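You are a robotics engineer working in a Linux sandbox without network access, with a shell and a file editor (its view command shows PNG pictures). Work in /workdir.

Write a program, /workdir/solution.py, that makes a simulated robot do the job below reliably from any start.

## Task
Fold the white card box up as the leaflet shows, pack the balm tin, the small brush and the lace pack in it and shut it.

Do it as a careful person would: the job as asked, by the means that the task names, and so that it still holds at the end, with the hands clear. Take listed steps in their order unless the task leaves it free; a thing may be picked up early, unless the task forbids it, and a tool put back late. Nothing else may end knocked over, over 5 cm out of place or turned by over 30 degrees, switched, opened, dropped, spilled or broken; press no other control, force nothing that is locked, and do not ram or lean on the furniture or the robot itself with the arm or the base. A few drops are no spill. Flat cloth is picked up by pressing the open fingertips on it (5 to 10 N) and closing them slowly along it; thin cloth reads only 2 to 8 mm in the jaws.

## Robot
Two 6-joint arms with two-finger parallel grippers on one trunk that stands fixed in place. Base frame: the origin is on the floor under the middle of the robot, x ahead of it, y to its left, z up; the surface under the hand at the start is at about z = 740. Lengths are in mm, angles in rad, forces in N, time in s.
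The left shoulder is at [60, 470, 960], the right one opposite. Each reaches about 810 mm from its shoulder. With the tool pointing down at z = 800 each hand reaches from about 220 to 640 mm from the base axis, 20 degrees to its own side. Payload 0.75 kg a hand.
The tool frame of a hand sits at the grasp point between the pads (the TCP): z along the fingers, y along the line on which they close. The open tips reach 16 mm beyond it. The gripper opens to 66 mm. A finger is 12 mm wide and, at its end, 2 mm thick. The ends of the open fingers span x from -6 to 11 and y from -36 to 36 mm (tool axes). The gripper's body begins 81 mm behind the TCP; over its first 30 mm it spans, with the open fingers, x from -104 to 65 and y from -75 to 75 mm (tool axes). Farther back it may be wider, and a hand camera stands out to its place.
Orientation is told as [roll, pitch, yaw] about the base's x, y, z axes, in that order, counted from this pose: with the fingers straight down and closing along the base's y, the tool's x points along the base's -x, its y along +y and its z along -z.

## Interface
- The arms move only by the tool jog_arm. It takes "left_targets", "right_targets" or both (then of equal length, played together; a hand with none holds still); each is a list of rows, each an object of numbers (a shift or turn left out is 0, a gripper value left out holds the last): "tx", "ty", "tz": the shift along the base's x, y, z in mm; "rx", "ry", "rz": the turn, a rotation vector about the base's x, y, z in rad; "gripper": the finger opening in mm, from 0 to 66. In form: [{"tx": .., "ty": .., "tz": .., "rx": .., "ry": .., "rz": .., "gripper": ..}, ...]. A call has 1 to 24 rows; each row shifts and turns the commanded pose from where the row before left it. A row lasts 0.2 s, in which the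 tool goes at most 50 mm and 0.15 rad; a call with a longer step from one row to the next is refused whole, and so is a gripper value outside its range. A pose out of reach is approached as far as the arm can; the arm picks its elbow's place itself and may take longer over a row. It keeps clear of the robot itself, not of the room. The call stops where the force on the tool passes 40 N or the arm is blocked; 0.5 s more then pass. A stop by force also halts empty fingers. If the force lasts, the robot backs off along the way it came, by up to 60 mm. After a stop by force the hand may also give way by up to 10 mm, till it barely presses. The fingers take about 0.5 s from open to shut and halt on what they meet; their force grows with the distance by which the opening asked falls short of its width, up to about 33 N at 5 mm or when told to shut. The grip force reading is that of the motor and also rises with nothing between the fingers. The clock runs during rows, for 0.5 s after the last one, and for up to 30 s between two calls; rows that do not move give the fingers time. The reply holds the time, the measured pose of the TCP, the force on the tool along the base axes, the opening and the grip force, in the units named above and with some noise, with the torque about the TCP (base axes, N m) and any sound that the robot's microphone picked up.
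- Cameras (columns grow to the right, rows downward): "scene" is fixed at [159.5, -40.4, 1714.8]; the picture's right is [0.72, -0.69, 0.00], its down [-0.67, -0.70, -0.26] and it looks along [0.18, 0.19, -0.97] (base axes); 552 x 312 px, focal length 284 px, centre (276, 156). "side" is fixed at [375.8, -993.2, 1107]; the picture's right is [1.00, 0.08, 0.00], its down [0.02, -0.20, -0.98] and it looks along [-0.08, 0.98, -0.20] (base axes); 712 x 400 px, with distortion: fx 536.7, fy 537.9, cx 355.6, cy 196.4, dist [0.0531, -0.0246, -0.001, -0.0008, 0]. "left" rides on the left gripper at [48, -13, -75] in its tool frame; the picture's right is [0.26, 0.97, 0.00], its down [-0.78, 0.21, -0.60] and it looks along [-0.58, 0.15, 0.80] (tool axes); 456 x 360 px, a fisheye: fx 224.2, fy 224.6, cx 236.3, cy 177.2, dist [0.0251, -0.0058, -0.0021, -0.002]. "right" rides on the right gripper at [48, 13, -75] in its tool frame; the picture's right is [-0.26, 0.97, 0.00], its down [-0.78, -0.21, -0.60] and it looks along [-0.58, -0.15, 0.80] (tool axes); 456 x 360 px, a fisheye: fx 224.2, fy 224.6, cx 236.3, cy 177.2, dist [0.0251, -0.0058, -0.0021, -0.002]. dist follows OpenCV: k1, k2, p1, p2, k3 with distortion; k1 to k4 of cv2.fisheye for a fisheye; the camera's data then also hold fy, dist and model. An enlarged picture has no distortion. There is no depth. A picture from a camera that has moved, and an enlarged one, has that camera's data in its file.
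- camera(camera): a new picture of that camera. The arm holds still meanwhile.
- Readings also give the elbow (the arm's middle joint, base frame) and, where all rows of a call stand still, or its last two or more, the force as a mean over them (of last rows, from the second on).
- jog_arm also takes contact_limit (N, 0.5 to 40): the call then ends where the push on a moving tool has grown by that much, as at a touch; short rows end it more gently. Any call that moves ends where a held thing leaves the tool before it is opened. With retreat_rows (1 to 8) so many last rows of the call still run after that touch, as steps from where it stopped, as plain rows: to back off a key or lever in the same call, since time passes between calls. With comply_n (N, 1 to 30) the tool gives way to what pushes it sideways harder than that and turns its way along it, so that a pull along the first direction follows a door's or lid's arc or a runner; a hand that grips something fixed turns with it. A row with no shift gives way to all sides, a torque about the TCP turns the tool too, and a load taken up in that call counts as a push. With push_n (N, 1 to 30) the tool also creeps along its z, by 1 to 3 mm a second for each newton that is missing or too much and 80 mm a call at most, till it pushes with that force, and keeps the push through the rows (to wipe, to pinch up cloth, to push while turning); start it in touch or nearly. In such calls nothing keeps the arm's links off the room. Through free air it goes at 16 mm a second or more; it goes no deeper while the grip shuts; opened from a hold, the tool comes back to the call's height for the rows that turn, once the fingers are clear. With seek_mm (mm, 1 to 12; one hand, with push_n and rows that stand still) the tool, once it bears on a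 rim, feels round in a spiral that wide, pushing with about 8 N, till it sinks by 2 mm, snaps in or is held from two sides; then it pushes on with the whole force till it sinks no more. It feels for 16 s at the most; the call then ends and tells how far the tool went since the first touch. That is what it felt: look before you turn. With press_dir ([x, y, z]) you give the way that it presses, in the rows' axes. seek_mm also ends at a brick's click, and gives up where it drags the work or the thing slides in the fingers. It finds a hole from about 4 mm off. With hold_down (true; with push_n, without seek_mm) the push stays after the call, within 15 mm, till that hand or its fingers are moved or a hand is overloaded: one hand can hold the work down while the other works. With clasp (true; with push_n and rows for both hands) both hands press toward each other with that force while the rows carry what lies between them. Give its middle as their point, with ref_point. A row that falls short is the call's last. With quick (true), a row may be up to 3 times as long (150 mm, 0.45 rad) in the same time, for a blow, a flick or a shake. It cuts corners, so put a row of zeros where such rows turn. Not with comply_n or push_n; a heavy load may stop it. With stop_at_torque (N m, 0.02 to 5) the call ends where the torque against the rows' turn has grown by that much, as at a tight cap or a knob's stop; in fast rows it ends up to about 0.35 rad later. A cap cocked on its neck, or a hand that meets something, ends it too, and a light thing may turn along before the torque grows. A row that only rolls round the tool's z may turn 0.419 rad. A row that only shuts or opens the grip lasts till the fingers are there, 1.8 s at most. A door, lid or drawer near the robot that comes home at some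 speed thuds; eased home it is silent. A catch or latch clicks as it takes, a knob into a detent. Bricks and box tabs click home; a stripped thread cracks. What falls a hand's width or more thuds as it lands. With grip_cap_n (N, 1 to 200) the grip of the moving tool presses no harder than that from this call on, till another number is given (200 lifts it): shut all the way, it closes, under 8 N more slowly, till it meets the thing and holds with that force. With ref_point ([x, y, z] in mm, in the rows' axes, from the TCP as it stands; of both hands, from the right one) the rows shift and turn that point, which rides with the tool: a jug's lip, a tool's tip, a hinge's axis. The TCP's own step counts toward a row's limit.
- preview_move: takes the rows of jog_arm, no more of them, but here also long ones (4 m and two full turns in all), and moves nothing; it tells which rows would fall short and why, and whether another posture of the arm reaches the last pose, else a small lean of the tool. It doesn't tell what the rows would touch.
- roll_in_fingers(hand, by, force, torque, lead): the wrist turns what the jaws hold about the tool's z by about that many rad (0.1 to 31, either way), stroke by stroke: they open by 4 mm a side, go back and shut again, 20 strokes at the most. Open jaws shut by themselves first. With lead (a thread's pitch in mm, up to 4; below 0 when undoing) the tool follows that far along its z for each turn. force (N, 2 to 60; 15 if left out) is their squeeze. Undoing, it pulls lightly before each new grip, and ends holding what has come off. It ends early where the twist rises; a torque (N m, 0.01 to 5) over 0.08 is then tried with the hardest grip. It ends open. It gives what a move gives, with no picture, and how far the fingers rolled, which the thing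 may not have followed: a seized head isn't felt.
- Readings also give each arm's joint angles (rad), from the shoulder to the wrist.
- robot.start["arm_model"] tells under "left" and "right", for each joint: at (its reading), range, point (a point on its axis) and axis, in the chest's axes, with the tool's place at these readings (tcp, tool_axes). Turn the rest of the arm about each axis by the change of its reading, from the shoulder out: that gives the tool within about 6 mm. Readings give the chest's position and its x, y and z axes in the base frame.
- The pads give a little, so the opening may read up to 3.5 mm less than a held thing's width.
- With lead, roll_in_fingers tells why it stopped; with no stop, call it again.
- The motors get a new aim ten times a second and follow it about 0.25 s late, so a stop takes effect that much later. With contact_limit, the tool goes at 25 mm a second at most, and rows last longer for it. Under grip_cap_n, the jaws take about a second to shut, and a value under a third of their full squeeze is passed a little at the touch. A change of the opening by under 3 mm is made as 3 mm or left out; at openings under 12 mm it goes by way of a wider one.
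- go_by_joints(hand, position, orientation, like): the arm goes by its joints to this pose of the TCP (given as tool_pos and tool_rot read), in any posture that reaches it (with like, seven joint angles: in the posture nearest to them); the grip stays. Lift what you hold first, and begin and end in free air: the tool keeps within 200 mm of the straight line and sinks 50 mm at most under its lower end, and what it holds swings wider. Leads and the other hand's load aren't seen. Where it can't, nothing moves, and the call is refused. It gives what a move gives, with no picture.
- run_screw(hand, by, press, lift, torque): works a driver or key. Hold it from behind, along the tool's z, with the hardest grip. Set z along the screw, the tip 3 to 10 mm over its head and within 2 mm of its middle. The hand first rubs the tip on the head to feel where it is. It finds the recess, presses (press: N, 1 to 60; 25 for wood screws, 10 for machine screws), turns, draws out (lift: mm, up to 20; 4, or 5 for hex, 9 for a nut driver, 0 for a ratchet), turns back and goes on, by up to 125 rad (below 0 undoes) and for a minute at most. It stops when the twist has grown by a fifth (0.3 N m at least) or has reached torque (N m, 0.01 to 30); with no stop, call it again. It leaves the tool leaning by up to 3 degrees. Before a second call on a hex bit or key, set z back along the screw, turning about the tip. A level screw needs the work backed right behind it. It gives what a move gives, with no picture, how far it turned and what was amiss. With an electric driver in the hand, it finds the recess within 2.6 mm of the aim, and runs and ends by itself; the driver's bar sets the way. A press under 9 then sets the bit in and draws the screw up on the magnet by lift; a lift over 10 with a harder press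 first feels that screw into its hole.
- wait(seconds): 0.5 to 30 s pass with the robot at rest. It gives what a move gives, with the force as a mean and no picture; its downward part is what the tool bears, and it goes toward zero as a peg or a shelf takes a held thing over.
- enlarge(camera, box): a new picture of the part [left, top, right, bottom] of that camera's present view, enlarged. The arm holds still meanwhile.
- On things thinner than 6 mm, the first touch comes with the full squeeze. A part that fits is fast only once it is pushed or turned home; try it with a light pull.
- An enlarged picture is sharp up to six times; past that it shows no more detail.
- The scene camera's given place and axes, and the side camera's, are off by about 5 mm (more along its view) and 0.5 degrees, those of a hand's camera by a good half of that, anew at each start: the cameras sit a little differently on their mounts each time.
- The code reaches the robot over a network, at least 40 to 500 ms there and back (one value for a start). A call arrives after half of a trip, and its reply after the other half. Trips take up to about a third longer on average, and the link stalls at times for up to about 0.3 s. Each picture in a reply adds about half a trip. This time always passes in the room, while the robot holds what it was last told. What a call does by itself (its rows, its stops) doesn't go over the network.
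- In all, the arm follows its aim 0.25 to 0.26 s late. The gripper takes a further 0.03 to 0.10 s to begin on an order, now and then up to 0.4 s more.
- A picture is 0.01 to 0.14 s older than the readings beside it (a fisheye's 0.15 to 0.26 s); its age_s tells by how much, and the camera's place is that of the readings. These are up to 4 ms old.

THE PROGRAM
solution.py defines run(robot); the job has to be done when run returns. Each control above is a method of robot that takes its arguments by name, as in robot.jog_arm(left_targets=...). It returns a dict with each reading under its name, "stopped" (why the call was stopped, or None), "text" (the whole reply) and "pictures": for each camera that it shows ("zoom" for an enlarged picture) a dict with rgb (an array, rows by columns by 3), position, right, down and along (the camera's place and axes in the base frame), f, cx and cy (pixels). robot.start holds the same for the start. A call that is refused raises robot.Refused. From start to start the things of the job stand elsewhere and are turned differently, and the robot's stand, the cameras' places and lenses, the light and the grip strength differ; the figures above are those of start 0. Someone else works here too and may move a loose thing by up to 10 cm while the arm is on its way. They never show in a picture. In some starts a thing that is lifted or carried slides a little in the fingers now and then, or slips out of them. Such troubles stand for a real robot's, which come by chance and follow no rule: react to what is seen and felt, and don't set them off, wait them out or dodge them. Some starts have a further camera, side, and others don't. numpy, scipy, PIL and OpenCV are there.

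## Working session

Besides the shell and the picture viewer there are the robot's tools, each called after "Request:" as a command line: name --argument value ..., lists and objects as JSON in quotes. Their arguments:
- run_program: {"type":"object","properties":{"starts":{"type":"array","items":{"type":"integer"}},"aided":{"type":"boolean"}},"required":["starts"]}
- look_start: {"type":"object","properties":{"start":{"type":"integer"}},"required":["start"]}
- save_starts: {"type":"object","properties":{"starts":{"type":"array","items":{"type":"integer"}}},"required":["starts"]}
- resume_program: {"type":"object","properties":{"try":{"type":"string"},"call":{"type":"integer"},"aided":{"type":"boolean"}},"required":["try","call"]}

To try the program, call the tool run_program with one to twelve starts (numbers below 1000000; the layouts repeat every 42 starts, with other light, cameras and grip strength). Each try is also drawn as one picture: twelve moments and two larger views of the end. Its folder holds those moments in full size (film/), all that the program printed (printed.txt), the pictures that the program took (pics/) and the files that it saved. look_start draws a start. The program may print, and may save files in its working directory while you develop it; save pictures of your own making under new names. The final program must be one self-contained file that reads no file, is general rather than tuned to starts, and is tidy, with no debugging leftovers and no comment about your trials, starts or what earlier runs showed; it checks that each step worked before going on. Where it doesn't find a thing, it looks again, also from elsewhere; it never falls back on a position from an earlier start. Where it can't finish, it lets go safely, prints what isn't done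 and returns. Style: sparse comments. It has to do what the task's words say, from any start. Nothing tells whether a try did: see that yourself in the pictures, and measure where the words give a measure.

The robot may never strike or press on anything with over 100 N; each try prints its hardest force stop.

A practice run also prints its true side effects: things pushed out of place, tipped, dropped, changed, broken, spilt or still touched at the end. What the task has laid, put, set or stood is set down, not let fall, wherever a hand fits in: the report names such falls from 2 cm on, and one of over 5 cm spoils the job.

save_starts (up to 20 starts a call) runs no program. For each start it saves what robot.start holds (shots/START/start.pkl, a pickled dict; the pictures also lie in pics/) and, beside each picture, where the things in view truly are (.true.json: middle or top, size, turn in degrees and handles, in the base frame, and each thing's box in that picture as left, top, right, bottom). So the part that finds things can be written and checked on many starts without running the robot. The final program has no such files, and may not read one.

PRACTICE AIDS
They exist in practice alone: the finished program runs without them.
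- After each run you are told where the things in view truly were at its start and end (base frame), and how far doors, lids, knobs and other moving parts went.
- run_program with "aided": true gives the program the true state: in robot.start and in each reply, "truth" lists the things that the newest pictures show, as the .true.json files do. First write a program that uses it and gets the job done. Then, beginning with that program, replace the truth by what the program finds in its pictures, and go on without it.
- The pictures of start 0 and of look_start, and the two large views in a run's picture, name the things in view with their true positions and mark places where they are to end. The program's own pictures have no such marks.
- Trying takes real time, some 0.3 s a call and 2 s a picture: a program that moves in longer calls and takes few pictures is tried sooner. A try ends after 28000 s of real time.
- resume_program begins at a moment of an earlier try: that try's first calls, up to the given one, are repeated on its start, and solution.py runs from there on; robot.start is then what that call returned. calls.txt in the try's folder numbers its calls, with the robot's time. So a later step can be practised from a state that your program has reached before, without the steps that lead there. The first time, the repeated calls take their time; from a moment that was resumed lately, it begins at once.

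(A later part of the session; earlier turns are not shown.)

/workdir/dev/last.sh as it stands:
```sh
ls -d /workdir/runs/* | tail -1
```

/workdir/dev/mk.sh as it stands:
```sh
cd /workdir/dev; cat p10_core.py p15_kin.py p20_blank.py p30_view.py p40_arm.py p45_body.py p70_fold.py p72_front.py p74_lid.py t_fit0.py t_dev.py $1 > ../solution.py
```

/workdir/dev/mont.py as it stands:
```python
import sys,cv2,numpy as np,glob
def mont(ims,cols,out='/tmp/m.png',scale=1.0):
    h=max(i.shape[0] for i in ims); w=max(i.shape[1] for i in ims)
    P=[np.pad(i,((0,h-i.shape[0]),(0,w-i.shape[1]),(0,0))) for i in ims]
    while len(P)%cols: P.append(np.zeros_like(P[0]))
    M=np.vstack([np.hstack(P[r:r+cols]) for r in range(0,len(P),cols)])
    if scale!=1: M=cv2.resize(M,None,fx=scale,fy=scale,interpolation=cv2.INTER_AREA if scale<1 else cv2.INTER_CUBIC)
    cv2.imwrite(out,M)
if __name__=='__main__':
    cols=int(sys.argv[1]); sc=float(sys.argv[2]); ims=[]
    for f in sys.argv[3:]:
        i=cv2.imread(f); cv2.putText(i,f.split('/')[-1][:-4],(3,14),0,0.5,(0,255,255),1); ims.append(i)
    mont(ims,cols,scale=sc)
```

```bash
cd /workdir/dev; cat p70_fold.py p72_front.py p74_lid.py
```

```text
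# name: where along the crease the fingers work, heading toward the parent, width of the panel
CREASES = {"sideL": ((-91.5, 0), 0, 49.5), "sideR": ((91.5, 0), 180, 49.5), "inner": ((0, -123.5), 90, 51.5),
           "front": ((0, -71.5), 90, 53.0), "flap": ((0, 253.6), -90, 40.4),
           "wingL": ((-87.2, 200), 0, 41.3), "wingR": ((87.2, 200), 180, 41.3)}


def on_panel(reach, angle):
    return vec(-reach * np.cos(np.radians(angle)), 0, reach * np.sin(np.radians(angle)))


class Folder:
    def __init__(self, arm, box):
        self.arm, self.box = arm, box

    def crease_frame(self, name):
        at, heading, _ = CREASES[name]
        return self.box.pose @ frame(turn(EZ, heading), (*at, 0))

    def angle(self, name):
        return self.box.angles[name] + (self.box.angles["top"] if name == "inner" else 0)

    def plan_hand(self, name, lean):
        """Which way round the hand works at a crease, and the pitch that keeps the wrist from lying straight."""
        K, best = self.crease_frame(name), (np.inf, False, 0)
        for flip in (False, True):
            view = (inv(self.box.pose) @ flipped(stance(K, (0, 0, 0)), flip))
            away = view[:2, 0] @ unit(vec(0, 60) - view[:2, 3])
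            for pitch in (0, -0.5, 0.5):
                poses = [flipped(stance(K, (0, 0, 10), a, a * pitch), flip) for a in np.linspace(0, lean, 5)]
                best = min(best, (self.arm.strain(poses) + 0.5 * away + abs(pitch), flip, pitch))
        return best[1:]

    def hover(self, name, flip):
        for _ in range(2):
            T = flipped(stance(self.crease_frame(name), (-18, 0, 85)), flip)
            far, angle = gap(self.arm.pose, T)
            if far > 90 or angle > 60:
                self.arm.travel(T, 66)
            else:
                self.arm.go(T, 66, 5, 2)
            self.box.look(self.arm, name)
            if gap(self.arm.pose, flipped(stance(self.crease_frame(name), (-18, 0, 85)), flip))[0] < 25:
                break

    def pinch(self, name, flip, pitch, goal, most=38.0):
        """One tip pins the parent while the hand tilts and the other finger carries the panel up and over."""
        arm, K, width, angle = self.arm, self.crease_frame(name), CREASES[name][2], self.angle(name)
        pin = min(38.0, 62.0 + on_panel(width, angle)[0], 21 + 3 * angle)
        flat = angle < 9
        lean = -3.6 if flat else 2.0

        def hand(z, a, opening):
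            return flipped(stance(K, (pin, 0, z), a, max(a, 0) * pitch, opening / 2), flip)

        def opening_at(a, panel):
            across = np.radians(panel - a)
            reach = width if panel - a < 90 else pin * np.sin(np.radians(a)) / np.sin(across)
            return pin * np.cos(np.radians(a)) + reach * np.cos(across) + 1
        arm.play([hand(on_panel(width, angle)[2] + 30, lean, 66)])
        arm.go(hand(7, lean, 66), within=1.2)
        arm.press(13 if flat else 17)
        trace("pressed", arm, name)
        planned = 66.0
        if flat:
            arm.grip(0, 10)
            planned = arm.width
            for to in (1, 7, 14, 22, 30, most):
                if arm.width < on_panel(-width, lean)[0] - 6:
                    break
                ease = np.clip((arm.force[2] - 21) / 4, -2.5, 1)
                arm.play([hand(ease, to, planned)], start=hand(0, lean, planned), swing=3.6)
                lean, planned = to, arm.width
                trace("lifted", arm, name)
        for _ in range(0 if flat else 20):
            opening, ease = arm.width, np.clip((arm.force[2] - 18) / 4, -2, 2)
            touching = arm.squeeze > 5 or opening < opening_at(lean, max(angle, lean) + 6) - 4
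            sliding = opening < opening_at(lean, 55 + lean)
            to = min(most, lean + 7) if touching else lean
            asked = max(opening - 6, opening_at(most, goal))
            expected = opening - 2 if arm.squeeze > 5 and not sliding else asked
            arm.play([hand(ease, to, expected)], [asked], start=hand(0, lean, planned), swing=3.6,
                     grip_cap_n=18 if sliding else 9)
            done = lean == most and arm.width > opening - 1.5
            lean, planned = to, expected
            trace("tilted", arm, name)
            if done:
                break
        trace("peak", arm, name)
        openings = list(np.arange(arm.width, 66, 5.0)) + [66]
        arm.play([hand(4 + min(k, 4), lean * (1 - 0.7 * k / len(openings)), w) for k, w in enumerate(openings)], openings,
                 start=hand(0, lean, planned))
        arm.play([hand(65, 0, 66)])

    def ear(self, name, goal=160.0):
        """Takes an ear between the jaws from above and rolls it round its crease."""
        arm, box = self.arm, self.box
        s, back = (1 if name[-1] == "R" else -1), (1 if name[0] == "b" else -1)

        def hand(angle, lift=0.0):
            K = box.pose @ frame(turn(EZ, s * back * angle), (s * 91.5, back * 68.2, 0))
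            return flipped(stance(K, (0, back * 35, 25 + lift)), flip)
        first, costs = box.angles[name], []
        for flip in (False, True):
            costs.append(arm.strain([hand(a) for a in np.linspace(first, goal, 7)]))
        flip = bool(np.argmin(costs))
        say(name, costs)
        arm.travel(frame(hand(first)[:3, :3], apply(box.pose, (s * 50, 90, 100))), 50)
        arm.go(hand(first, 50), within=3)
        arm.go(hand(first), within=3)
        arm.grip(0, 30)
        trace("gripped", arm, name)
        for a, b in zip(*[np.linspace(first, goal, 5)[k:] for k in (0, 1)]):
            arm.play([hand(x) for x in np.linspace(a, b, 7)[1:]])
            trace("rolled", arm, name)
        arm.play([hand(x) for x in np.linspace(goal, 88, 11)[1:]])
        arm.play([hand(88), hand(88), hand(88, 60)], [22, 22, 22])
        arm.play([frame(arm.pose[:3, :3], apply(box.pose, (s * 50, 90, 100)))])


def hold(arm, T, grip=0, force=18):
    arm.travel(frame(p=60 * EZ) @ T, grip, TABLE + 110)
    arm.go(frame(p=9 * EZ) @ T, within=4, tries=2)
    return arm.press(force)


def drag(arm, box, goal, far=8, angle=5):
    for _ in range(4):
        off = gap(box.pose, goal)
        if off[0] < far and off[1] < angle:
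            break
        T = min((flipped(stance(box.pose, (0, 0, 1.5)), f) for f in (False, True)), key=lambda T: gap(arm.pose, T)[1])
        hold(arm, T, 66, 16)
        more = about(turn(EZ, np.clip(0.5 * (yaw_of(goal) - yaw_of(box.pose)), -3, 3)), goal[:3, 3])
        arm.slide(more @ goal @ inv(box.pose) @ arm.pose, 15)
        arm.nudge(70 * EZ)
        box.look(arm, "drag")


def on_front(front, over, along):
    """A point on the inner wall's outer face, in the front crease's frame."""
    return (on_panel(49, front) + on_panel(6.9, front + over / 2) + on_panel(along, front + over)
            + on_panel(HALF, front + over - 90))


class Front:
    def __init__(self, arm, helper, box):
        self.arm, self.helper, self.box = arm, helper, box
        self.flip = True

    def hand(self, at, lean, opening=0.0):
        K = self.box.pose @ frame(turn(EZ, 90), (-56, -71.5, 0))
        return flipped(stance(K, at, lean, 0, opening / 2), self.flip)

    def pin_floor(self):
        hold(self.helper, flipped(stance(self.box.pose, (-20, 25, HALF), 0, -28)), 50, 20)

    def follow(self, steps):
        """Steps of (place of the inner tip, lean, opening)."""
        self.arm.play([self.hand(*step) for step in steps], [step[2] for step in steps], grip_cap_n=30)

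    def roll(self):
        arm, hand, A = self.arm, self.hand, self.box.angles
        first, bent = A["front"], A["top"] + A["inner"]
        depth = min(21.0, on_front(first, bent, 47.6)[2] - 3)

        def raising(a):
            over = bent + (max(bent, 50) - bent) * (a - first) / (88 - first)
            at = on_front(a, over, 47.6) + on_panel(-depth, max(90, a + over)) + 6 * np.cos(np.radians(a)) * EX
            return at, -22, np.interp(a, (first + 10, 88), (0, 58)) if depth > 18 else 0
        at = raising(first)[0]
        arm.go(hand(at - 22 * EX + 8 * EZ, -22), 0, within=3)
        arm.go(hand(at - 11 * EX + 2 * EZ, -22), within=2, tries=2)
        arm.play([hand(at + 3 * EZ, -22)], step=5)
        trace("under", arm, "front")
        last = 88 if depth > 18 else 55
        for a, b in zip(*[np.linspace(first, last, 6)[k:] for k in (0, 1)]):
            self.follow([raising(x) for x in np.linspace(a, b, 4)[1:]])
            trace("raised", arm, "front")
        if depth <= 18:
            arm.play([hand(raising(x)[0] - 10 * EX, -22) for x in (40, 25)] + [hand((-125, 0, 70), -15)])
            return
        return True

    def tip(self):
        """The inner fingertip in the front crease's frame."""
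        K = self.box.pose @ frame(turn(EZ, 90), (-56, -71.5, 0))
        return apply(inv(K) @ self.arm.pose, EY * self.arm.width / 2 * (-1 if self.flip else 1))

    def roll_over(self):
        arm = self.arm
        for over in range(62, 165, 10):
            at = on_front(88, over, np.interp(over, (60, 90), (28, 33)))
            lean = np.interp(over, (120, 160), (-22, 0))
            opening = np.interp(over, (95, 120), (58, (at[0] + 3) / np.cos(np.radians(lean))))
            for _ in range(4):
                self.follow([(at, lean, opening)])
                trace("over %d" % over, arm, "front")
                if self.tip()[2] < at[2] + 4 or arm.force[2] > 28:
                    break
            if over == 122:
                self.helper.nudge(30 * EZ)
                self.helper.nudge(40 * EZ + 80 * self.box.pose[:3, 1])
        self.follow([((8.5, 0, 18), 0, 10)])
        trace("shut", arm, "front")
        arm.grip(0, 12)
        trace("squeezed", arm, "front")


def on_lid(back, lid, along, flap=None):
    """A point on the outer face of the lid (or, with its angle given, the flap), in the back crease's frame."""
    if flap is None:
        return on_panel(49.1, back) + on_panel(along, back + lid) + on_panel(HALF, back + lid - 90)
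    return on_lid(back, lid, 133) + on_panel(along, back + lid + flap) + on_panel(HALF, back + lid + flap - 90) \
        - on_panel(HALF, back + lid - 90)


class Lid:
    def __init__(self, arm, helper, box):
        self.arm, self.helper, self.box = arm, helper, box
        self.flip = {}

    def hand(self, arm, at, lean, opening=0.0):
        """At is where the fingertip nearest to the box's front goes; lean is toward the front."""
        K = self.box.pose @ frame(turn(EZ, -90), (0, 71.5, 0))
        if arm not in self.flip:
            self.flip[arm] = min((False, True), key=lambda f: arm.strain([flipped(stance(K, at, lean), f)]))
        return flipped(stance(K, at, lean, 0, opening / 2), self.flip[arm])

    def clamp(self):
        T = flipped(stance(self.box.pose @ frame(turn(EZ, 90), (-30, -68, 0)), (0, 0, 22)))
        self.helper.travel(frame(p=60 * EZ) @ T, 40)
        self.box.look(self.helper)
        T = flipped(stance(self.box.pose @ frame(turn(EZ, 90), (-30, -68, 0)), (0, 0, 22)))
        self.helper.go(frame(p=40 * EZ) @ T, within=3)
        self.helper.go(T, within=3)
        self.helper.grip(0, 25)

    def lift(self):
        arm, flap = self.arm, self.box.angles["flap"]

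        def raising(a):
            over = flap + min(8, a)
            at = on_lid(a, a, 40.4, over) + on_panel(-18, max(70, 2 * a + over)) + 6 * np.cos(np.radians(2 * a)) * EX
            return self.hand(arm, at, np.interp(a, (10, 55), (-40, -20)))
        first = (self.box.angles["back"] + self.box.angles["lid"]) / 2
        out = self.box.pose[:3, 1]
        arm.travel(frame(p=35 * out + 60 * EZ) @ raising(first), 0)
        arm.go(frame(p=22 * out + 3 * EZ) @ raising(first), within=3)
        arm.play([raising(first)], step=8)
        trace("under", arm)
        for a, b in zip(*[np.linspace(first, 55, 6)[k:] for k in (0, 1)]):
            arm.play([raising(x) for x in np.linspace(a, b, 5)[1:]])
            trace("raised", arm)
        arm.play([raising(x) for x in np.linspace(55, 20, 8)[1:]] + [frame(p=40 * out + 30 * EZ) @ raising(20)])

    def stand(self):
        arm, first, lid = self.arm, self.box.angles["back"], self.box.angles["lid"]

        def pushing(a):
            return self.hand(arm, on_panel(42, a) + on_panel(6, a - 90), np.interp(a + lid, (55, 85), (-50, -30)))
        out = self.box.pose[:3, 1]
        arm.go(frame(p=110 * out + 90 * EZ) @ pushing(first), within=8)
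        arm.go(frame(p=25 * out + 10 * EZ) @ pushing(first), within=3)
        for a, b in zip(*[np.linspace(first, 88, 4)[k:] for k in (0, 1)]):
            arm.play([pushing(x) for x in np.linspace(a, b, 5)[1:]])
            trace("stood", arm)
        arm.play([pushing(x) for x in np.linspace(88, 45, 6)[1:]] + [frame(p=50 * out + 50 * EZ) @ pushing(45)])

    def shut(self):
        arm, helper, A = self.arm, self.helper, self.box.angles
        out = self.box.pose[:3, 1]

        def stop(x, z):
            return self.hand(helper, (x, 0, z), 50)
        helper.travel(stop(175, 70), 0)
        self.box.look(helper)
        helper.go(stop(160, 38), within=3)
        helper.go(stop(146, 36), within=2)

        def pushing(back, lid):
            return self.hand(arm, on_lid(back, lid, 50), np.interp(back + lid, (80, 130), (-45, -35)), 62)
        path = [(np.interp(k, (0, 6), (A["back"], 90)), np.interp(k, (0, 6, 9), (A["lid"], 42, 66))) for k in range(10)]
        arm.travel(frame(p=60 * out + 60 * EZ) @ pushing(*path[0]), 62)
        arm.go(frame(p=15 * out) @ pushing(*path[0]), within=3)
        for k in range(10):
            arm.play([pushing(*path[k])], step=8)
            trace("pushed", arm)
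        mark("down")
        self.box.sync()
        flap = self.box.angles["flap"]
        helper.play([stop(165, 45), stop(175, 110)])
        helper.go(stop(*on_lid(90, 66, 26, flap - 20)[::2]), within=3)
        for a in np.linspace(flap, 106, 5):
            helper.play([stop(*on_lid(90, 66, 26, a)[::2])], step=5)
            trace("tucked", helper)
        for lid in (70, 74, 77):
            helper.play([stop(*on_lid(90, lid, 26, 104)[::2])], step=5)
            arm.play([pushing(90, lid)], step=5)
            trace("entered", helper)
        helper.play([stop(160, 65), stop(160, 110)])
        trace("let go", helper)
        helper.go(stop(115, 85), within=4)
        arm.nudge(25 * out + 50 * EZ)
        trace("left off", helper)
        helper.press(15)
        trace("pressed down", helper)
        helper.nudge(60 * EZ)
```

```bash
cd /workdir/dev; cat t_dev.py t_fit0.py show.py pl.py lib.py; for e in e21 e25 e27 e31 e32 e33; do echo "## $e"; cat $e.py; done
```

```text
import pickle, builtins, atexit, os
np.set_printoptions(precision=1, suppress=True, linewidth=200)
LOG=[]; TRUE={'ang':{n:0.0 for n in NAMES[1:]},'things':{}}; DEV={}
_f=open('out.txt','w')
def say(*a): builtins.print(*a,file=_f,flush=True)
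def save(): pickle.dump(LOG,open('log.pkl','wb'))
atexit.register(save)
SHORT={'white card box '+k:v for k,v in {'back wall':'back','lid':'lid','lid flap':'flap','front wall':'front','wall top':'top','inner wall':'inner','left side':'sideL','right side':'sideR','left front ear':'fearL','right front ear':'fearR','left back ear':'bearL','right back ear':'bearR','left lid wing':'wingL','right lid wing':'wingR'}.items()}
class Spy:
    def __init__(s,robot,start,base=0):
        s.r=robot; s.start=robot.start; s.Refused=robot.Refused; DEV.update(spy=s,base=base); s.take('start',{},robot.start)
        DEV['pics']=pickle.load(open(f'/workdir/shots/{start}/start.pkl','rb'))['pictures'] if start is not None else robot.start['pictures']
    def take(s,name,k,rep):
        for t in rep.get('truth') or []:
            TRUE['things'][t['name']]=t
            if t['name'] in SHORT: TRUE['ang'][SHORT[t['name']]]=t['now']
            if t['name']=='white card box': TRUE['pose']=frame(turn(EZ,t['yaw']),[*t['centre'][:2],741.5]); TRUE['tb']=(*t['centre'],t['yaw'],t['tilt'])
        LOG.append((name,dict({x:y for x,y in rep.items() if x!='text'},kw=k,pictures=rep.get('pictures',{}),true=dict(pose=TRUE.get('pose'),ang=dict(TRUE['ang']),tb=TRUE.get('tb')))))
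        if rep.get('text') and any(w in rep['text'] for w in ('click','sound','thud')): say(f'#{len(LOG)-1} TEXT',[l for l in rep['text'].split('\n') if any(w in l for w in ('click','sound','thud'))])
        if rep.get('stopped'): say(f'#{len(LOG)-1} STOP',rep['stopped'][:90])
        return rep
    def __getattr__(s,name): return lambda **k: s.take(name,k,getattr(s.r,name)(**k))
def watch(P,half=55,c='side'):
    v=View(DEV['pics'][c]); u=v.project(np.array(P)); a=v.w/v.h
    x=np.clip(u[0]-half*a,0,v.w-2*half*a); y=np.clip(u[1]-half,0,v.h-2*half)
    return DEV['spy'].enlarge(camera=c,box=[int(t) for t in (x,y,x+2*half*a,y+2*half)])
def trace(tag,arm,name=None):
    if tag in DEV.get('mute',()) or DEV.get('quiet'): return
    watch(arm.pose[:3,3],DEV.get('half',55),DEV.get('cam','side')); B=TRUE['pose']
    if name in CREASES: B=B@frame(turn(EZ,CREASES[name][1]),(*CREASES[name][0],0))
    T=inv(B)@arm.pose; A=TRUE['ang']; last=DEV.get('last',{})
    ch=' '.join(f'{k}={v:.0f}' for k,v in A.items() if abs(v-last.get(k,0))>1.5 or k==name); DEV['last']={k:(v if abs(v-last.get(k,0))>1.5 else last.get(k,0)) for k,v in A.items()}
    say(f'#{len(LOG)-1}',tag,T[:3,3],'w%.1f g%.0f Fz%.0f'%(arm.width,arm.squeeze,arm.force[2]),'|',ch,'|',*['%.0f'%x for x in TRUE['tb']])
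class TrueBox:
    def __init__(s): watch([450,250,760],100); s.sync()
    def sync(s): s.pose=TRUE['pose'].copy(); s.angles=dict(TRUE['ang'])
    def look(s,arm,name=None):
        watch(apply(s.pose,[0,50,20]),80); rep=DEV['spy'].camera(camera=arm.hand); s.sync()
        v=View(rep['pictures'][arm.hand]); T=arm.read
        v0=v.pose.copy(); v.pose=arm.pose@frame(p=-TIP*EZ)@inv(T)@v0
        cam,a,q=fit_view(v,s.pose,s.angles,(),pivot=T[:3,3]); v.pose=v0
        Tt=cam@inv(v.pose)@T@frame(p=TIP*EZ-DEV.get('mount',{}).get(arm.hand,vec(0,0,0))); arm.twist=T[:3,:3].T@Tt[:3,:3]; arm.shift=Tt[:3,3]-apply(T,TIP*EZ)
        if name: say(f'#{len(LOG)-1} call {DEV["base"]+len(LOG)-1} look',name,' '.join(f'{k}={v:.0f}' for k,v in s.angles.items() if abs(v)>2),*['%.0f'%x for x in TRUE['tb']],'fit',q['n'],q['inl'],arm.shift,np.degrees(log_rot(arm.twist)))
def begin(robot,start,base=0):
    r=Spy(robot,start,base); L,R=Arm(r,'left'),Arm(r,'right'); box=TrueBox()
    for a in (L,R): a.twist=rot(np.radians(TW.get((start,a.hand),[0,0,0])))
    return r,L,R,box
TW={(2,'left'):[0.4,0.4,-4.4],(2,'right'):[1.2,-1.6,-0.8],(9,'left'):[-0.6,1.3,4.2]}
def mark(tag): say('MARK',tag,'call',DEV['base']+len(LOG)-1)
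def features(view):
    f = cv2.GaussianBlur(view.rgb.astype(np.float32), (0, 0), 0.6)
    grey = f.mean(-1)
    warm = (f[..., 0] - f[..., 2]) / (grey + 6)
    level = np.percentile(grey, 85)
    dark = cv2.morphologyEx((grey < 0.42 * level).astype(np.uint8), cv2.MORPH_OPEN, np.ones((7, 7), np.uint8))
    dark = cv2.dilate(dark, np.ones((5, 5), np.uint8))
    return np.dstack([warm, np.log(grey + 10), dark.astype(np.float32)])

def visible_edges(view, cam_in_box, angles):
    F = panel_frames(angles)
    eye = cam_in_box[:3,3]
    M = np.array([F[n] for n in NAMES])[EDGE_PANEL]
    P = np.einsum('nij,nj->ni', M[:, :3, :3], EDGE_AT) + M[:, :3, 3]
    N = np.einsum('nij,nj->ni', M[:, :3, :3], EDGE_OUT)
    up = M[:, :3, 2]
    facing = ((eye - P) * up).sum(1)
    P = P + up * (HALF * np.sign(facing))[:, None]
    hits = first_hit(F, eye, P - 1.0 * N)
    hits[EDGE_PANEL, np.arange(len(P))] = np.inf
    dist=np.linalg.norm(eye-P,axis=1)
    keep = (hits.min(0) > 1 - 1.0/dist) & (abs(facing)/dist>0.15) & (EDGE_NEXT==255)
    behind = first_hit(F, eye, P + 4.5 * N)
    behind[EDGE_PANEL, np.arange(len(P))] = np.inf
    return P[keep], N[keep], np.cross(up,N)[keep], EDGE_PANEL[keep], np.isfinite(behind.min(0))[keep], F, keep

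def fit_view(view, box, angles, free=(), pivot=None, sig=(8,8,8,.06,.06,.06), sched=(24,16,10,6,4,3,3), draw=None):
    """box: box->world; returns corrected camera pose"""
    feat = features(view); angles=dict(angles); a0=dict(angles)
    cam = view.pose.copy(); pivot = cam[:3,3] if pivot is None else pivot
    x = np.zeros(6+len(free)); S=np.array(list(sig)+[25]*len(free),float)
    for L in sched:
        cam = frame(p=x[:3]) @ about(rot(x[3:6]), pivot) @ view.pose
        for k,n in enumerate(free): angles[n]=a0.get(n,0)+x[6+k]
        P,N,T,pan,oncard,F,keep = visible_edges(view, inv(box)@cam, angles)
        C = inv(cam)@box; Pc=apply(C,P)
        uv = view.pixel(Pc)
        J = np.stack([(view.pixel(Pc+0.01*e)-uv)/0.01 for e in np.eye(3)],-1)
        t = np.einsum('nij,nj->ni',J,T@C[:3,:3].T); o=np.einsum('nij,nj->ni',J,N@C[:3,:3].T)
        n = np.stack([t[:,1],-t[:,0]],1); n/=np.linalg.norm(n,axis=1)[:,None]+1e-9; n*=np.sign((n*o).sum(1))[:,None]
        ok = view.inside(uv,4)&(Pc[:,2]>10)
        if L>6: ok&=~oncard
        ks=np.arange(-L-2,L+2.01,0.5)
        tt=np.stack([-n[:,1],n[:,0]],1)
        prof=sum(sample(feat,uv[:,None]+ks[None,:,None]*n[:,None]+d*tt[:,None]) for d in (-1.5,0,1.5))/3
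        d=prof[:,6:]-prof[:,:-6]; kk=ks[3:-3]
        score=np.where(oncard[:,None],0,np.maximum(d[...,0],0))+0.7*np.maximum(-d[...,1],0)
        bad=(prof[:,6:,2]+prof[:,:-6,2])>0.1
        score=np.where(bad,0,score)
        w=score*np.exp(-0.5*(kk/(0.8*L))**2)
        j=w.argmax(1); r=np.arange(len(j))
        for _ in range(3):
            j=np.clip(j,1,len(kk)-2); j=j+(score[r,j+1]>score[r,j])*1-(score[r,j-1]>np.maximum(score[r,j],score[r,j+1]))*1
        j=np.clip(j,1,len(kk)-2); a,b,c=score[r,j-1],score[r,j],score[r,j+1]
        off=kk[j]+0.5*np.clip(0.5*(a-c)/np.minimum(a-2*b+c,-1e-6),-1,1)
        ok&=(b>0.15)&(a>0)&(c>0)
        g=np.einsum('ni,nij->nj',n,J)@cam[:3,:3].T
        Pw=apply(box,P)
        A=[-g, -np.cross(Pw-pivot-x[:3],g)]
        for nm in free:
            Fw=box@F[nm]; ax=Fw[:3,:3]@vec(*PANELS[nm][2],0); p=apply(Fw,vec(*PANELS[nm][1],0))
            A.append((np.isin(pan,carried_by(nm))*(np.cross(ax,Pw-p)*g).sum(1)*np.pi/180)[:,None])
        A=np.hstack(A)[ok]; y=off[ok]; dx=np.zeros_like(x)
        for it in range(6):
            e=y-A@dx; s=max(0.6,L/(2+1.5*it)); W=1/(1+(e/s)**2)**2/ (s*s*4)
            H=A.T@(A*W[:,None])+np.diag(S**-2.0)
            dx=np.linalg.solve(H,A.T@(W*y)-x/S**2)
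        x=x+dx
    cam = frame(p=x[:3]) @ about(rot(x[3:6]), pivot) @ view.pose
    for k,nm in enumerate(free): angles[nm]=a0.get(nm,0)+x[6+k]
    e=y-A@dx
    if draw is not None:
        im=cv2.resize(view.rgb[:,:,::-1],None,fx=2,fy=2,interpolation=cv2.INTER_CUBIC)
        for p,k in zip(uv,ok):
            if abs(p).max()<2000: cv2.circle(im,tuple(np.round((p*2+.5)).astype(int)),1,(0,0,255) if k else (255,0,0),-1)
        draw.append(im)
    return cam,angles,dict(n=len(e),inl=int((abs(e)<1).sum()),rms=float(np.sqrt(np.mean(e[abs(e)<2]**2))),cov=np.linalg.inv(H),idx=np.where(keep)[0][ok],e=e,scale=(n*o).sum(1)[ok])
import sys,pickle,cv2,numpy as np,glob
from mont import mont
run=sorted(glob.glob('/workdir/runs/*'))[-1] if sys.argv[1]=='.' else glob.glob('/workdir/runs/'+sys.argv[1]+'*')[0]
L=pickle.load(open(run+'/log.pkl','rb')); ims=[]
for i in sys.argv[4:]:
    for p in L[int(i)][1]['pictures'].values():
        im=np.ascontiguousarray(p['rgb'][:,:,::-1]); im=np.clip(im*(200/np.percentile(im,97)),0,255).astype(np.uint8); cv2.putText(im,'#'+i,(3,22),0,0.8,(0,255,255),2); ims.append(im)
mont(ims,int(sys.argv[2]),scale=float(sys.argv[3]))
exec(open('p10_core.py').read())
import sys,pickle,glob
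run=sorted(glob.glob('/workdir/runs/*'))[-1] if sys.argv[1]=='.' else glob.glob('/workdir/runs/'+sys.argv[1]+'*')[0]
L=pickle.load(open(run+'/log.pkl','rb')); h=sys.argv[2]
f=lambda v,p=0:' '.join(f'{x:.{p}f}' for x in v)
for i in range(int(sys.argv[3]),int(sys.argv[4])+1):
    n,r=L[i]
    if h+'_tool_pos' not in r: continue
    T=frame(Rotation.from_euler('xyz',r[h+'_tool_rot']).as_matrix()@DOWN,r[h+'_tool_pos']); w=r[h+'_width']; B=inv(r['true']['pose']) if r['true']['pose'] is not None else np.eye(4)
    rows=r['kw'].get(h+'_targets',[]); s=[sum(x.get(k,0) for x in rows) for k in ('tx','ty','tz')]
    print(i,'cmd',f(s,1),'| tips',f(apply(B@T,[0,w/2,16]),1),'/',f(apply(B@T,[0,-w/2,16]),1),'| w%.1f g%.0f'%(w,r[h+'_grasp_force']),'F',f(r[h+'_ft_force']),'|',f(r['true']['tb'] or []),(r['stopped'] or '')[:60])
import re
for f in re.search(r'cat (.*) t_dev.py',open('/workdir/dev/mk.sh').read()).group(1).split(): exec(open('/workdir/dev/'+f).read())
np.set_printoptions(precision=1, suppress=True, linewidth=200)
class FakeArm(Arm):
    def __init__(s,hand): s.hand=hand; s.shift,s.twist=np.zeros(3),np.eye(3)
FL,FR=FakeArm('left'),FakeArm('right')
## e21
def run(robot):
    r,L,R,box=begin(robot,2)
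    L.travel(flipped(stance(box.pose,(0,0,110)),True),66); box.look(L,'L')
    A=frame(turn(EZ,-3),(385,185,741.5))
    DEV['mute']=['pressed','tilted']
    F=Folder(L,box)
    for name,goal in (('sideL',145),('sideR',145)):
        for k in range(9):
            if k==0 or gap(box.pose,A)[0]>25:
                drag(L,box,A,15,10); flip,pitch=F.plan_hand(name,36); say(flip,pitch)
            F.hover(name,flip)
            if F.angle(name)>75: break
            F.pinch(name,flip,pitch,goal)
    drag(L,box,A,15,10)
    mark('sides')
## e25
def run(robot):
    r,L,R,box=begin(robot,2,535)
    box.look(L,'L')
    A=frame(turn(EZ,-3),(385,185,741.5))
    DEV['mute']=['pressed']
    F=Folder(L,box)
    for name,goal in (('sideR',166),('sideL',166)):
        for k in range(3):
            if k==0 or gap(box.pose,A)[0]>25:
                drag(L,box,A,15,10); flip,pitch=F.plan_hand(name,36); say(flip,pitch)
            F.hover(name,flip)
            if F.angle(name)>86: break
            F.pinch(name,flip,pitch,goal+6*k)
    drag(L,box,A,15,10)
    mark('sides')
## e27
def run(robot):
    r,L,R,box=begin(robot,2,802)
    box.look(L,'L'); L.travel(flipped(stance(box.pose,(0,90,100)),True))
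    F=Folder(L,box); DEV['mute']=['pressed','tilted','rolled','gripped','raised']
    for tag,s in (('L',1),('R',-1)):
        K=box.pose@frame(turn(EZ,90))
        R.travel(R.tipped(stance(K,(-160,-60*s,70),-28)),0); box.look(R,'R')
        hold(R,R.tipped(stance(K,(-160,-60*s,1.5),-28))); trace('held',R); box.look(L)
        for name in ('fear'+tag,'bear'+tag):
            F.ear(name); box.look(L,name)
        R.nudge(60*EZ)
    mark('ears')
    R.travel(R.tipped(stance(box.pose,(0,-300,100))))
    flip,pitch=F.plan_hand('inner',36); say(flip,pitch)
    for k in range(5):
        F.hover('inner',flip)
        if F.angle('inner')>17: break
        F.pinch('inner',flip,pitch,90)
    drag(L,box,frame(turn(EZ,-3),(345,105,741.5)),12,8)
    F=Front(R,L,box); F.pin_floor()
    R.travel(F.hand((-113,0,60),-15),0); box.look(R,'R'); mark('pinned')
    for k in range(3):
        if F.roll(): break
        box.look(R,'R')
    mark('raised')
    F.roll_over(); box.look(R,'R'); mark('rolled')
## e31
def st(): A=TRUE['ang']; say('   ',*['%s %.1f'%(k,A[k]) for k in ('front','top','inner','sideL','sideR','fearL','fearR')])
def run(robot):
    r,L,R,box=begin(robot,2,1028)
    DEV['mute']=['raised']; DEV['half']=45
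    L.nudge(60*EZ); box.look(L)
    F=Front(R,L,box); F.pin_floor()
    R.travel(F.hand((-113,0,60),-15),0); box.look(R,'R'); mark('pinned')
    for k in range(3):
        if F.roll(): break
        box.look(R,'R')
    mark('raised')
    F.roll_over(); st(); box.sync()
    def hand(at): return box.pose@frame(turn(EY,10)@turn(EX,-20)@turn(EZ,90)@DOWN,at)
    say(clearance(apply(R.pose,gripper(9)),apply(hand((80,-66,54)),gripper(0))))
    L.go(hand((85,60,110)),0,4); L.go(hand((82,-40,85)),0,4); trace('near',L)
    L.go(hand((79,-66,63)),0,2); trace('above',L); mark('above')
    for f in (8,14,20,26,32):
        L.press(f,20); trace('press',L); st()
    L.nudge(vec(10,30,30))
    R.grip(30); trace('let go',R,'front'); st()
    R.grip(50); R.nudge(70*EZ); box.look(R,'R')
## e32
def run(robot):
    r,L,R,box=begin(robot,2,1177)
    R.travel(R.tipped(stance(box.pose,(0,-300,100))))
    L.nudge(50*EZ); L.travel(flipped(stance(box.pose,(0,200,100)),True),66); box.look(L,'L')
    DEV['mute']=['pressed','tilted']
    F=Folder(L,box)
    for name,goal,want in (('wingL',160,88),('wingR',160,88),('flap',105,42)):
        flip,pitch=F.plan_hand(name,36); say(flip,pitch)
        for k in range(9):
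            F.hover(name,flip)
            if F.angle(name)>want: break
            F.pinch(name,flip,pitch,goal)
        mark(name)
## e33
def run(robot):
    r,L,R,box=begin(robot,2,1583)
    DEV['mute']=['pressed','tilted']
    box.look(L,'L'); P=frame(turn(EZ,-3),(360,95,741.5))
    drag(L,box,frame(turn(EZ,-3),(385,105,741.5)),15,6)
    F=Folder(L,box)
    for name,goal,want in (('wingR',165,87),):
        flip,pitch=F.plan_hand(name,36); say(flip,pitch)
        for k in range(9):
            F.hover(name,flip)
            if F.angle(name)>want: break
            F.pinch(name,flip,pitch,goal)
        mark(name)
    drag(L,box,P,12,6); mark('placed')
    DEV['half']=75
    D=Lid(L,R,box); L.travel(flipped(stance(box.pose,(0,250,130)),True),0)
    D.clamp(); trace('clamped',R); mark('clamped')
    D.lift(); box.look(L,'lifted')
    D.stand(); box.look(L,'stood')
    R.grip(40); R.nudge(60*EZ); mark('stood')
    D.shut(); box.look(R,'shut')
```

```bash
cd /workdir/dev; sh last.sh; cat $(sh last.sh)/out.txt | cut -c1-220 | tail -70; python3 show.py . 3 0.62 374 376 378 380 428 432
```

```text
/workdir/runs/042_start2
#171 call 1754 look wingR front=90 top=79 inner=100 flap=43 sideR=89 bearR=78 sideL=89 bearL=63 wingL=88 401 85 742 -13 0 fit 100 87 [-2.2 -0.1  3.7] [-0.4  2.2 -4.5]
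#186 lifted [-11.6   1.6   6.2] w54.1 g8 Fz17 | wingR=8 | 404 85 742 -13 0
#188 lifted [-10.6   1.9   8.7] w53.6 g9 Fz18 | wingR=15 | 405 85 742 -13 0
#190 lifted [-2.8  1.4 10.4] w39.8 g1 Fz17 | wingR=2 | 413 83 742 -13 0
#192 lifted [10.9  0.8  8.9] w16.3 g0 Fz11 | wingR=2 | 423 82 741 -14 0
#193 peak [11.9  1.1  8.9] w16.3 g0 Fz11 | wingR=2 | 424 82 742 -14 0
#198 call 1781 look wingR front=90 top=79 inner=100 flap=43 sideR=89 bearR=78 sideL=89 bearL=63 wingL=88 418 84 742 -13 0 fit 108 95 [-0.9 -0.3  3. ] [-0.3  1.9 -4.3]
#214 lifted [-15.2  -0.7   5.1] w48.3 g8 Fz14 | wingR=7 | 420 84 742 -13 0
#216 lifted [-14.7  -0.9   7.2] w47.8 g9 Fz19 | wingR=14 | 420 84 742 -13 0
#218 lifted [-5.9 -2.3  9.1] w34.7 g0 Fz16 | wingR=2 | 425 82 742 -14 0
#220 lifted [ 8.5 -1.1  6.4] w6.4 g0 Fz11 | wingR=2 | 437 79 742 -14 0
#221 peak [ 8.5 -1.1  6.4] w6.4 g0 Fz11 | wingR=2 | 437 79 742 -14 0
#226 call 1809 look wingR front=90 top=79 inner=100 flap=43 sideR=89 bearR=78 wingR=3 sideL=89 bearL=63 wingL=88 431 77 742 -11 0 fit 102 96 [-3.4  0.8  4. ] [-0.4  2.7 -5.2]
#241 lifted [-10.6  -1.2   6.2] w51.5 g9 Fz15 | wingR=8 | 432 77 742 -12 0
#243 lifted [-10.6  -1.4   8.7] w51.3 g8 Fz18 | wingR=15 | 432 77 742 -12 0
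#245 lifted [-9.7 -1.1 12. ] w50.4 g8 Fz18 | wingR=24 | 433 77 742 -12 0
#247 lifted [-10.5  -1.8  15.3] w43.9 g7 Fz11 | wingR=32 | 435 76 742 -12 0
#249 lifted [-14.3  -1.3  16.3] w38.0 g8 Fz14 | wingR=34 | 434 76 742 -11 0
#251 lifted [-12.9  -1.4  18.6] w37.7 g8 Fz16 | wingR=42 | 434 76 742 -11 0
#252 peak [-12.9  -1.4  18.6] w37.7 g8 Fz16 | wingR=42 | 434 76 742 -11 0
#258 call 1841 look wingR front=90 top=79 inner=100 flap=43 sideR=89 bearR=78 wingR=18 sideL=89 bearL=63 wingL=88 428 77 742 -10 0 fit 90 75 [-2.7  1.1  2.7] [ 0.   2.3 -4.9]
#283 peak [-11.7  -4.1  18.9] w35.4 g15 Fz15 | wingR=55 | 429 72 742 -9 0
#288 call 1871 look wingR front=90 top=79 inner=100 flap=43 sideR=89 bearR=78 wingR=28 sideL=89 bearL=63 wingL=88 419 73 742 -8 0 fit 79 70 [-1.1 -0.2  2. ] [ 0.3  1.9 -4.4]
#311 peak [-10.3  -2.7  16.8] w33.6 g17 Fz17 | wingR=66 | 418 68 742 -6 0
MARK wingR call 1896
#335 call 1918 look drag front=90 top=78 inner=101 flap=43 sideR=89 bearR=78 wingR=36 sideL=89 bearL=63 wingL=88 347 86 741 -7 0 fit 76 76 [-0.9  0.9  1.4] [ 0.5  0.3 -4. ]
#352 call 1935 look drag front=90 top=78 inner=101 flap=43 sideR=89 bearR=78 wingR=36 sideL=89 bearL=63 wingL=88 363 94 741 -6 0 fit 98 92 [-0.7  1.   1.4] [ 0.4  0.3 -4.5]
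MARK placed call 1935
#368 clamped [-29.4 -68.4  20.1] w8.5 g22 Fz3 | inner=102 wingR=36 | 363 95 742 -6 0
MARK clamped call 1951
#374 under [ -1.8 275.3  10.2] w0.0 g10 Fz-1 | flap=51 | 364 95 741 -7 0
#376 raised [  0.4 246.7  76.1] w0.0 g11 Fz-4 | back=8 lid=15 flap=62 | 364 95 742 -6 0
#378 raised [ -5.5 204.  130.5] w0.0 g10 Fz-4 | lid=42 flap=56 | 364 95 742 -6 0
#380 raised [ -1.1 151.8 167. ] w0.0 g10 Fz-3 | back=-1 lid=17 flap=44 | 364 95 742 -6 0
#382 raised [ -2.2 132.2 174.7] w0.0 g11 Fz-4 |  | 364 95 742 -6 0
#384 raised [ -3.9 130.4 176. ] w0.0 g11 Fz-3 |  | 364 95 742 -7 0
#387 call 1970 look lifted front=90 top=78 inner=102 lid=17 flap=44 sideR=89 fearR=90 bearR=78 wingR=36 sideL=89 bearL=63 wingL=88 364 96 742 -7 0 fit 120 117 [ 4.9  2.1 -0. ] [-0.4 -0.2 -3.8]
#395 stood [  5.6 138.7   3.3] w0.0 g11 Fz-4 | lid=1 flap=132 fearR=90 | 369 90 742 -6 0
#397 stood [-26.3  73.7  29.4] w0.0 g11 Fz-4 | lid=8 bearL=64 | 368 93 742 -6 0
#399 stood [-2.4 81.4 41.5] w0.0 g11 Fz-6 |  | 368 93 742 -6 0
#402 call 1985 look stood front=90 top=78 inner=103 lid=8 flap=76 sideR=89 fearR=90 bearR=78 wingR=35 sideL=89 bearL=64 wingL=88 368 93 742 -6 0 fit 80 76 [ 3.1  1.7 -1. ] [-1.4 -0.8 -5.1]
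MARK stood call 1987
#418 STOP stopped in row 2 (left hand): the force on the tool passed its limit at 47 N (the readings
#419 STOP stopped in row 5 (left hand): the force on the tool passed its limit at 56 N (the readings
#420 pushed [  5.3 236.   20.8] w59.1 g0 Fz4 | top=76 flap=76 | 368 94 742 -6 0
#421 STOP stopped in row 7 (left hand): the force on the tool passed its limit at 50 N (the readings
#422 pushed [  8.3 224.7  19. ] w55.7 g0 Fz4 |  | 368 94 742 -6 0
#424 pushed [ -3.4 175.8  32.9] w56.1 g1 Fz-6 | back=2 lid=23 | 370 93 741 -5 0
#426 pushed [ -3.2 147.4  57.8] w56.1 g1 Fz-5 | back=6 lid=34 flap=81 | 370 93 742 -6 0
#428 pushed [ -1.4 128.6  69.6] w56.6 g2 Fz-6 | back=8 lid=50 flap=77 | 372 90 742 -6 1
#430 pushed [ -2.2 118.   71.3] w57.3 g9 Fz0 | lid=61 | 381 82 742 -5 0
#432 pushed [ -1.5 107.7  72.4] w63.0 g20 Fz3 | lid=68 flap=69 | 391 72 742 -3 0
#433 STOP stopped in row 4 (left hand): the arm was blocked; the commanded pose is now the measured 
#434 pushed [ -3.9 112.8  69.2] w60.3 g1 Fz-2 | lid=63 flap=78 | 397 67 742 -2 0
#436 pushed [ -2.9 115.3  63.6] w58.2 g10 Fz6 | back=1 lid=72 flap=74 | 402 58 741 1 0
#437 STOP stopped in row 5 (left hand): the arm was blocked; the commanded pose is now the measured 
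#438 pushed [ -4.  120.8  57.5] w53.6 g0 Fz-0 | lid=67 flap=82 | 404 46 743 2 1
MARK down call 2021
#443 tucked [  5.5 -42.5  80.7] w0.0 g23 Fz4 | lid=45 flap=78 | 401 21 742 1 0
#445 tucked [  4.1 -37.7  80.3] w0.0 g22 Fz4 |  | 401 21 742 1 0
#447 tucked [  5.  -35.2  79.3] w0.0 g23 Fz2 |  | 401 21 742 1 0
#449 tucked [  3.4 -32.7  79.1] w0.0 g22 Fz4 |  | 401 21 742 1 0
#451 tucked [  4.9 -29.   77. ] w0.0 g22 Fz2 |  | 401 21 742 1 0
#454 entered [ 4.6 44.9 72.3] w0.0 g23 Fz3 | lid=43 | 403 -53 741 1 0
#457 entered [ 4.9 52.3 61.3] w0.0 g23 Fz2 | lid=41 flap=80 | 403 -64 741 0 0
#460 entered [ 3.8 50.7 52.3] w0.0 g23 Fz3 |  | 403 -65 741 1 0
#462 let go [ 5.1 20.7 94.9] w0.0 g23 Fz-4 |  | 403 -65 742 1 0
#466 left off [ 3.4 67.7 83.7] w0.0 g22 Fz2 | flap=77 | 403 -65 743 1 1
#485 pressed down [ 5.1 70.6 38.5] w0.0 g23 Fz8 |  | 403 -66 743 1 1
#488 call 2071 look shut front=90 top=76 inner=103 lid=39 flap=77 sideR=89 fearR=90 bearR=78 wingR=35 sideL=89 bearL=66 wingL=88 402 -67 743 1 1 fit 38 35 [-12.8   5.7  -5.8] [-3.8 -1.  -0.7]
```

View /tmp/m.png

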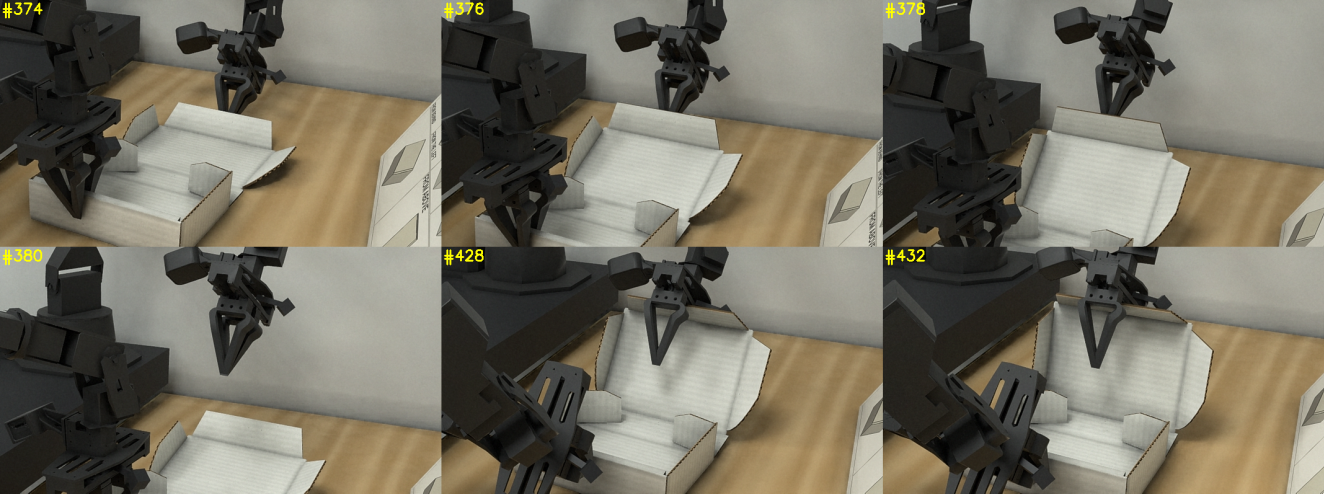

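```bash
cd /workdir/runs; ls; grep -h -E "rolled|gripped|look (f|b)ear" 034*/out.txt 035*/out.txt | cut -c1-170 | head -50
```

```text
003_start3
004_start9
005_start9
006_start9
007_start24
008_start24
009_start9
010_start9
011_start9
012_start9
013_start9
014_start9
015_start9
016_start9
017_start9
018_start9
019_start9
020_start9
021_start9
022_start9
023_start9
024_start9
025_start2
026_start2
027_start2
028_start2
029_start2
030_start2
031_start2
032_start2
033_start2
034_start2
035_start2
036_start2
037_start2
038_start2
039_start2
040_start2
041_start2
042_start2
#49 call 851 look fearL sideR=81 sideL=88 fearL=78 bearL=-12 393 194 742 -7 0 fit 220 208 [-3.5 -2.5  1.1] [-0.3 -0.  -4.7]
#67 call 869 look bearL sideR=81 sideL=88 fearL=78 bearL=78 391 193 742 -7 0 fit 230 221 [-3.1 -1.6  0.8] [ 0.1 -0.2 -4. ]
#113 call 915 look fearR sideR=80 fearR=80 sideL=88 fearL=78 bearL=78 398 197 742 -8 0 fit 181 168 [-3.1 -1.   1.5] [ 0.2 -0.1 -4.3]
#130 call 932 look bearR sideR=83 fearR=79 bearR=80 sideL=88 fearL=78 bearL=78 402 196 742 -9 0 fit 138 136 [-2.6 -1.1  1.2] [ 0.1 -0.  -4.3]
MARK rolled call 1089
```

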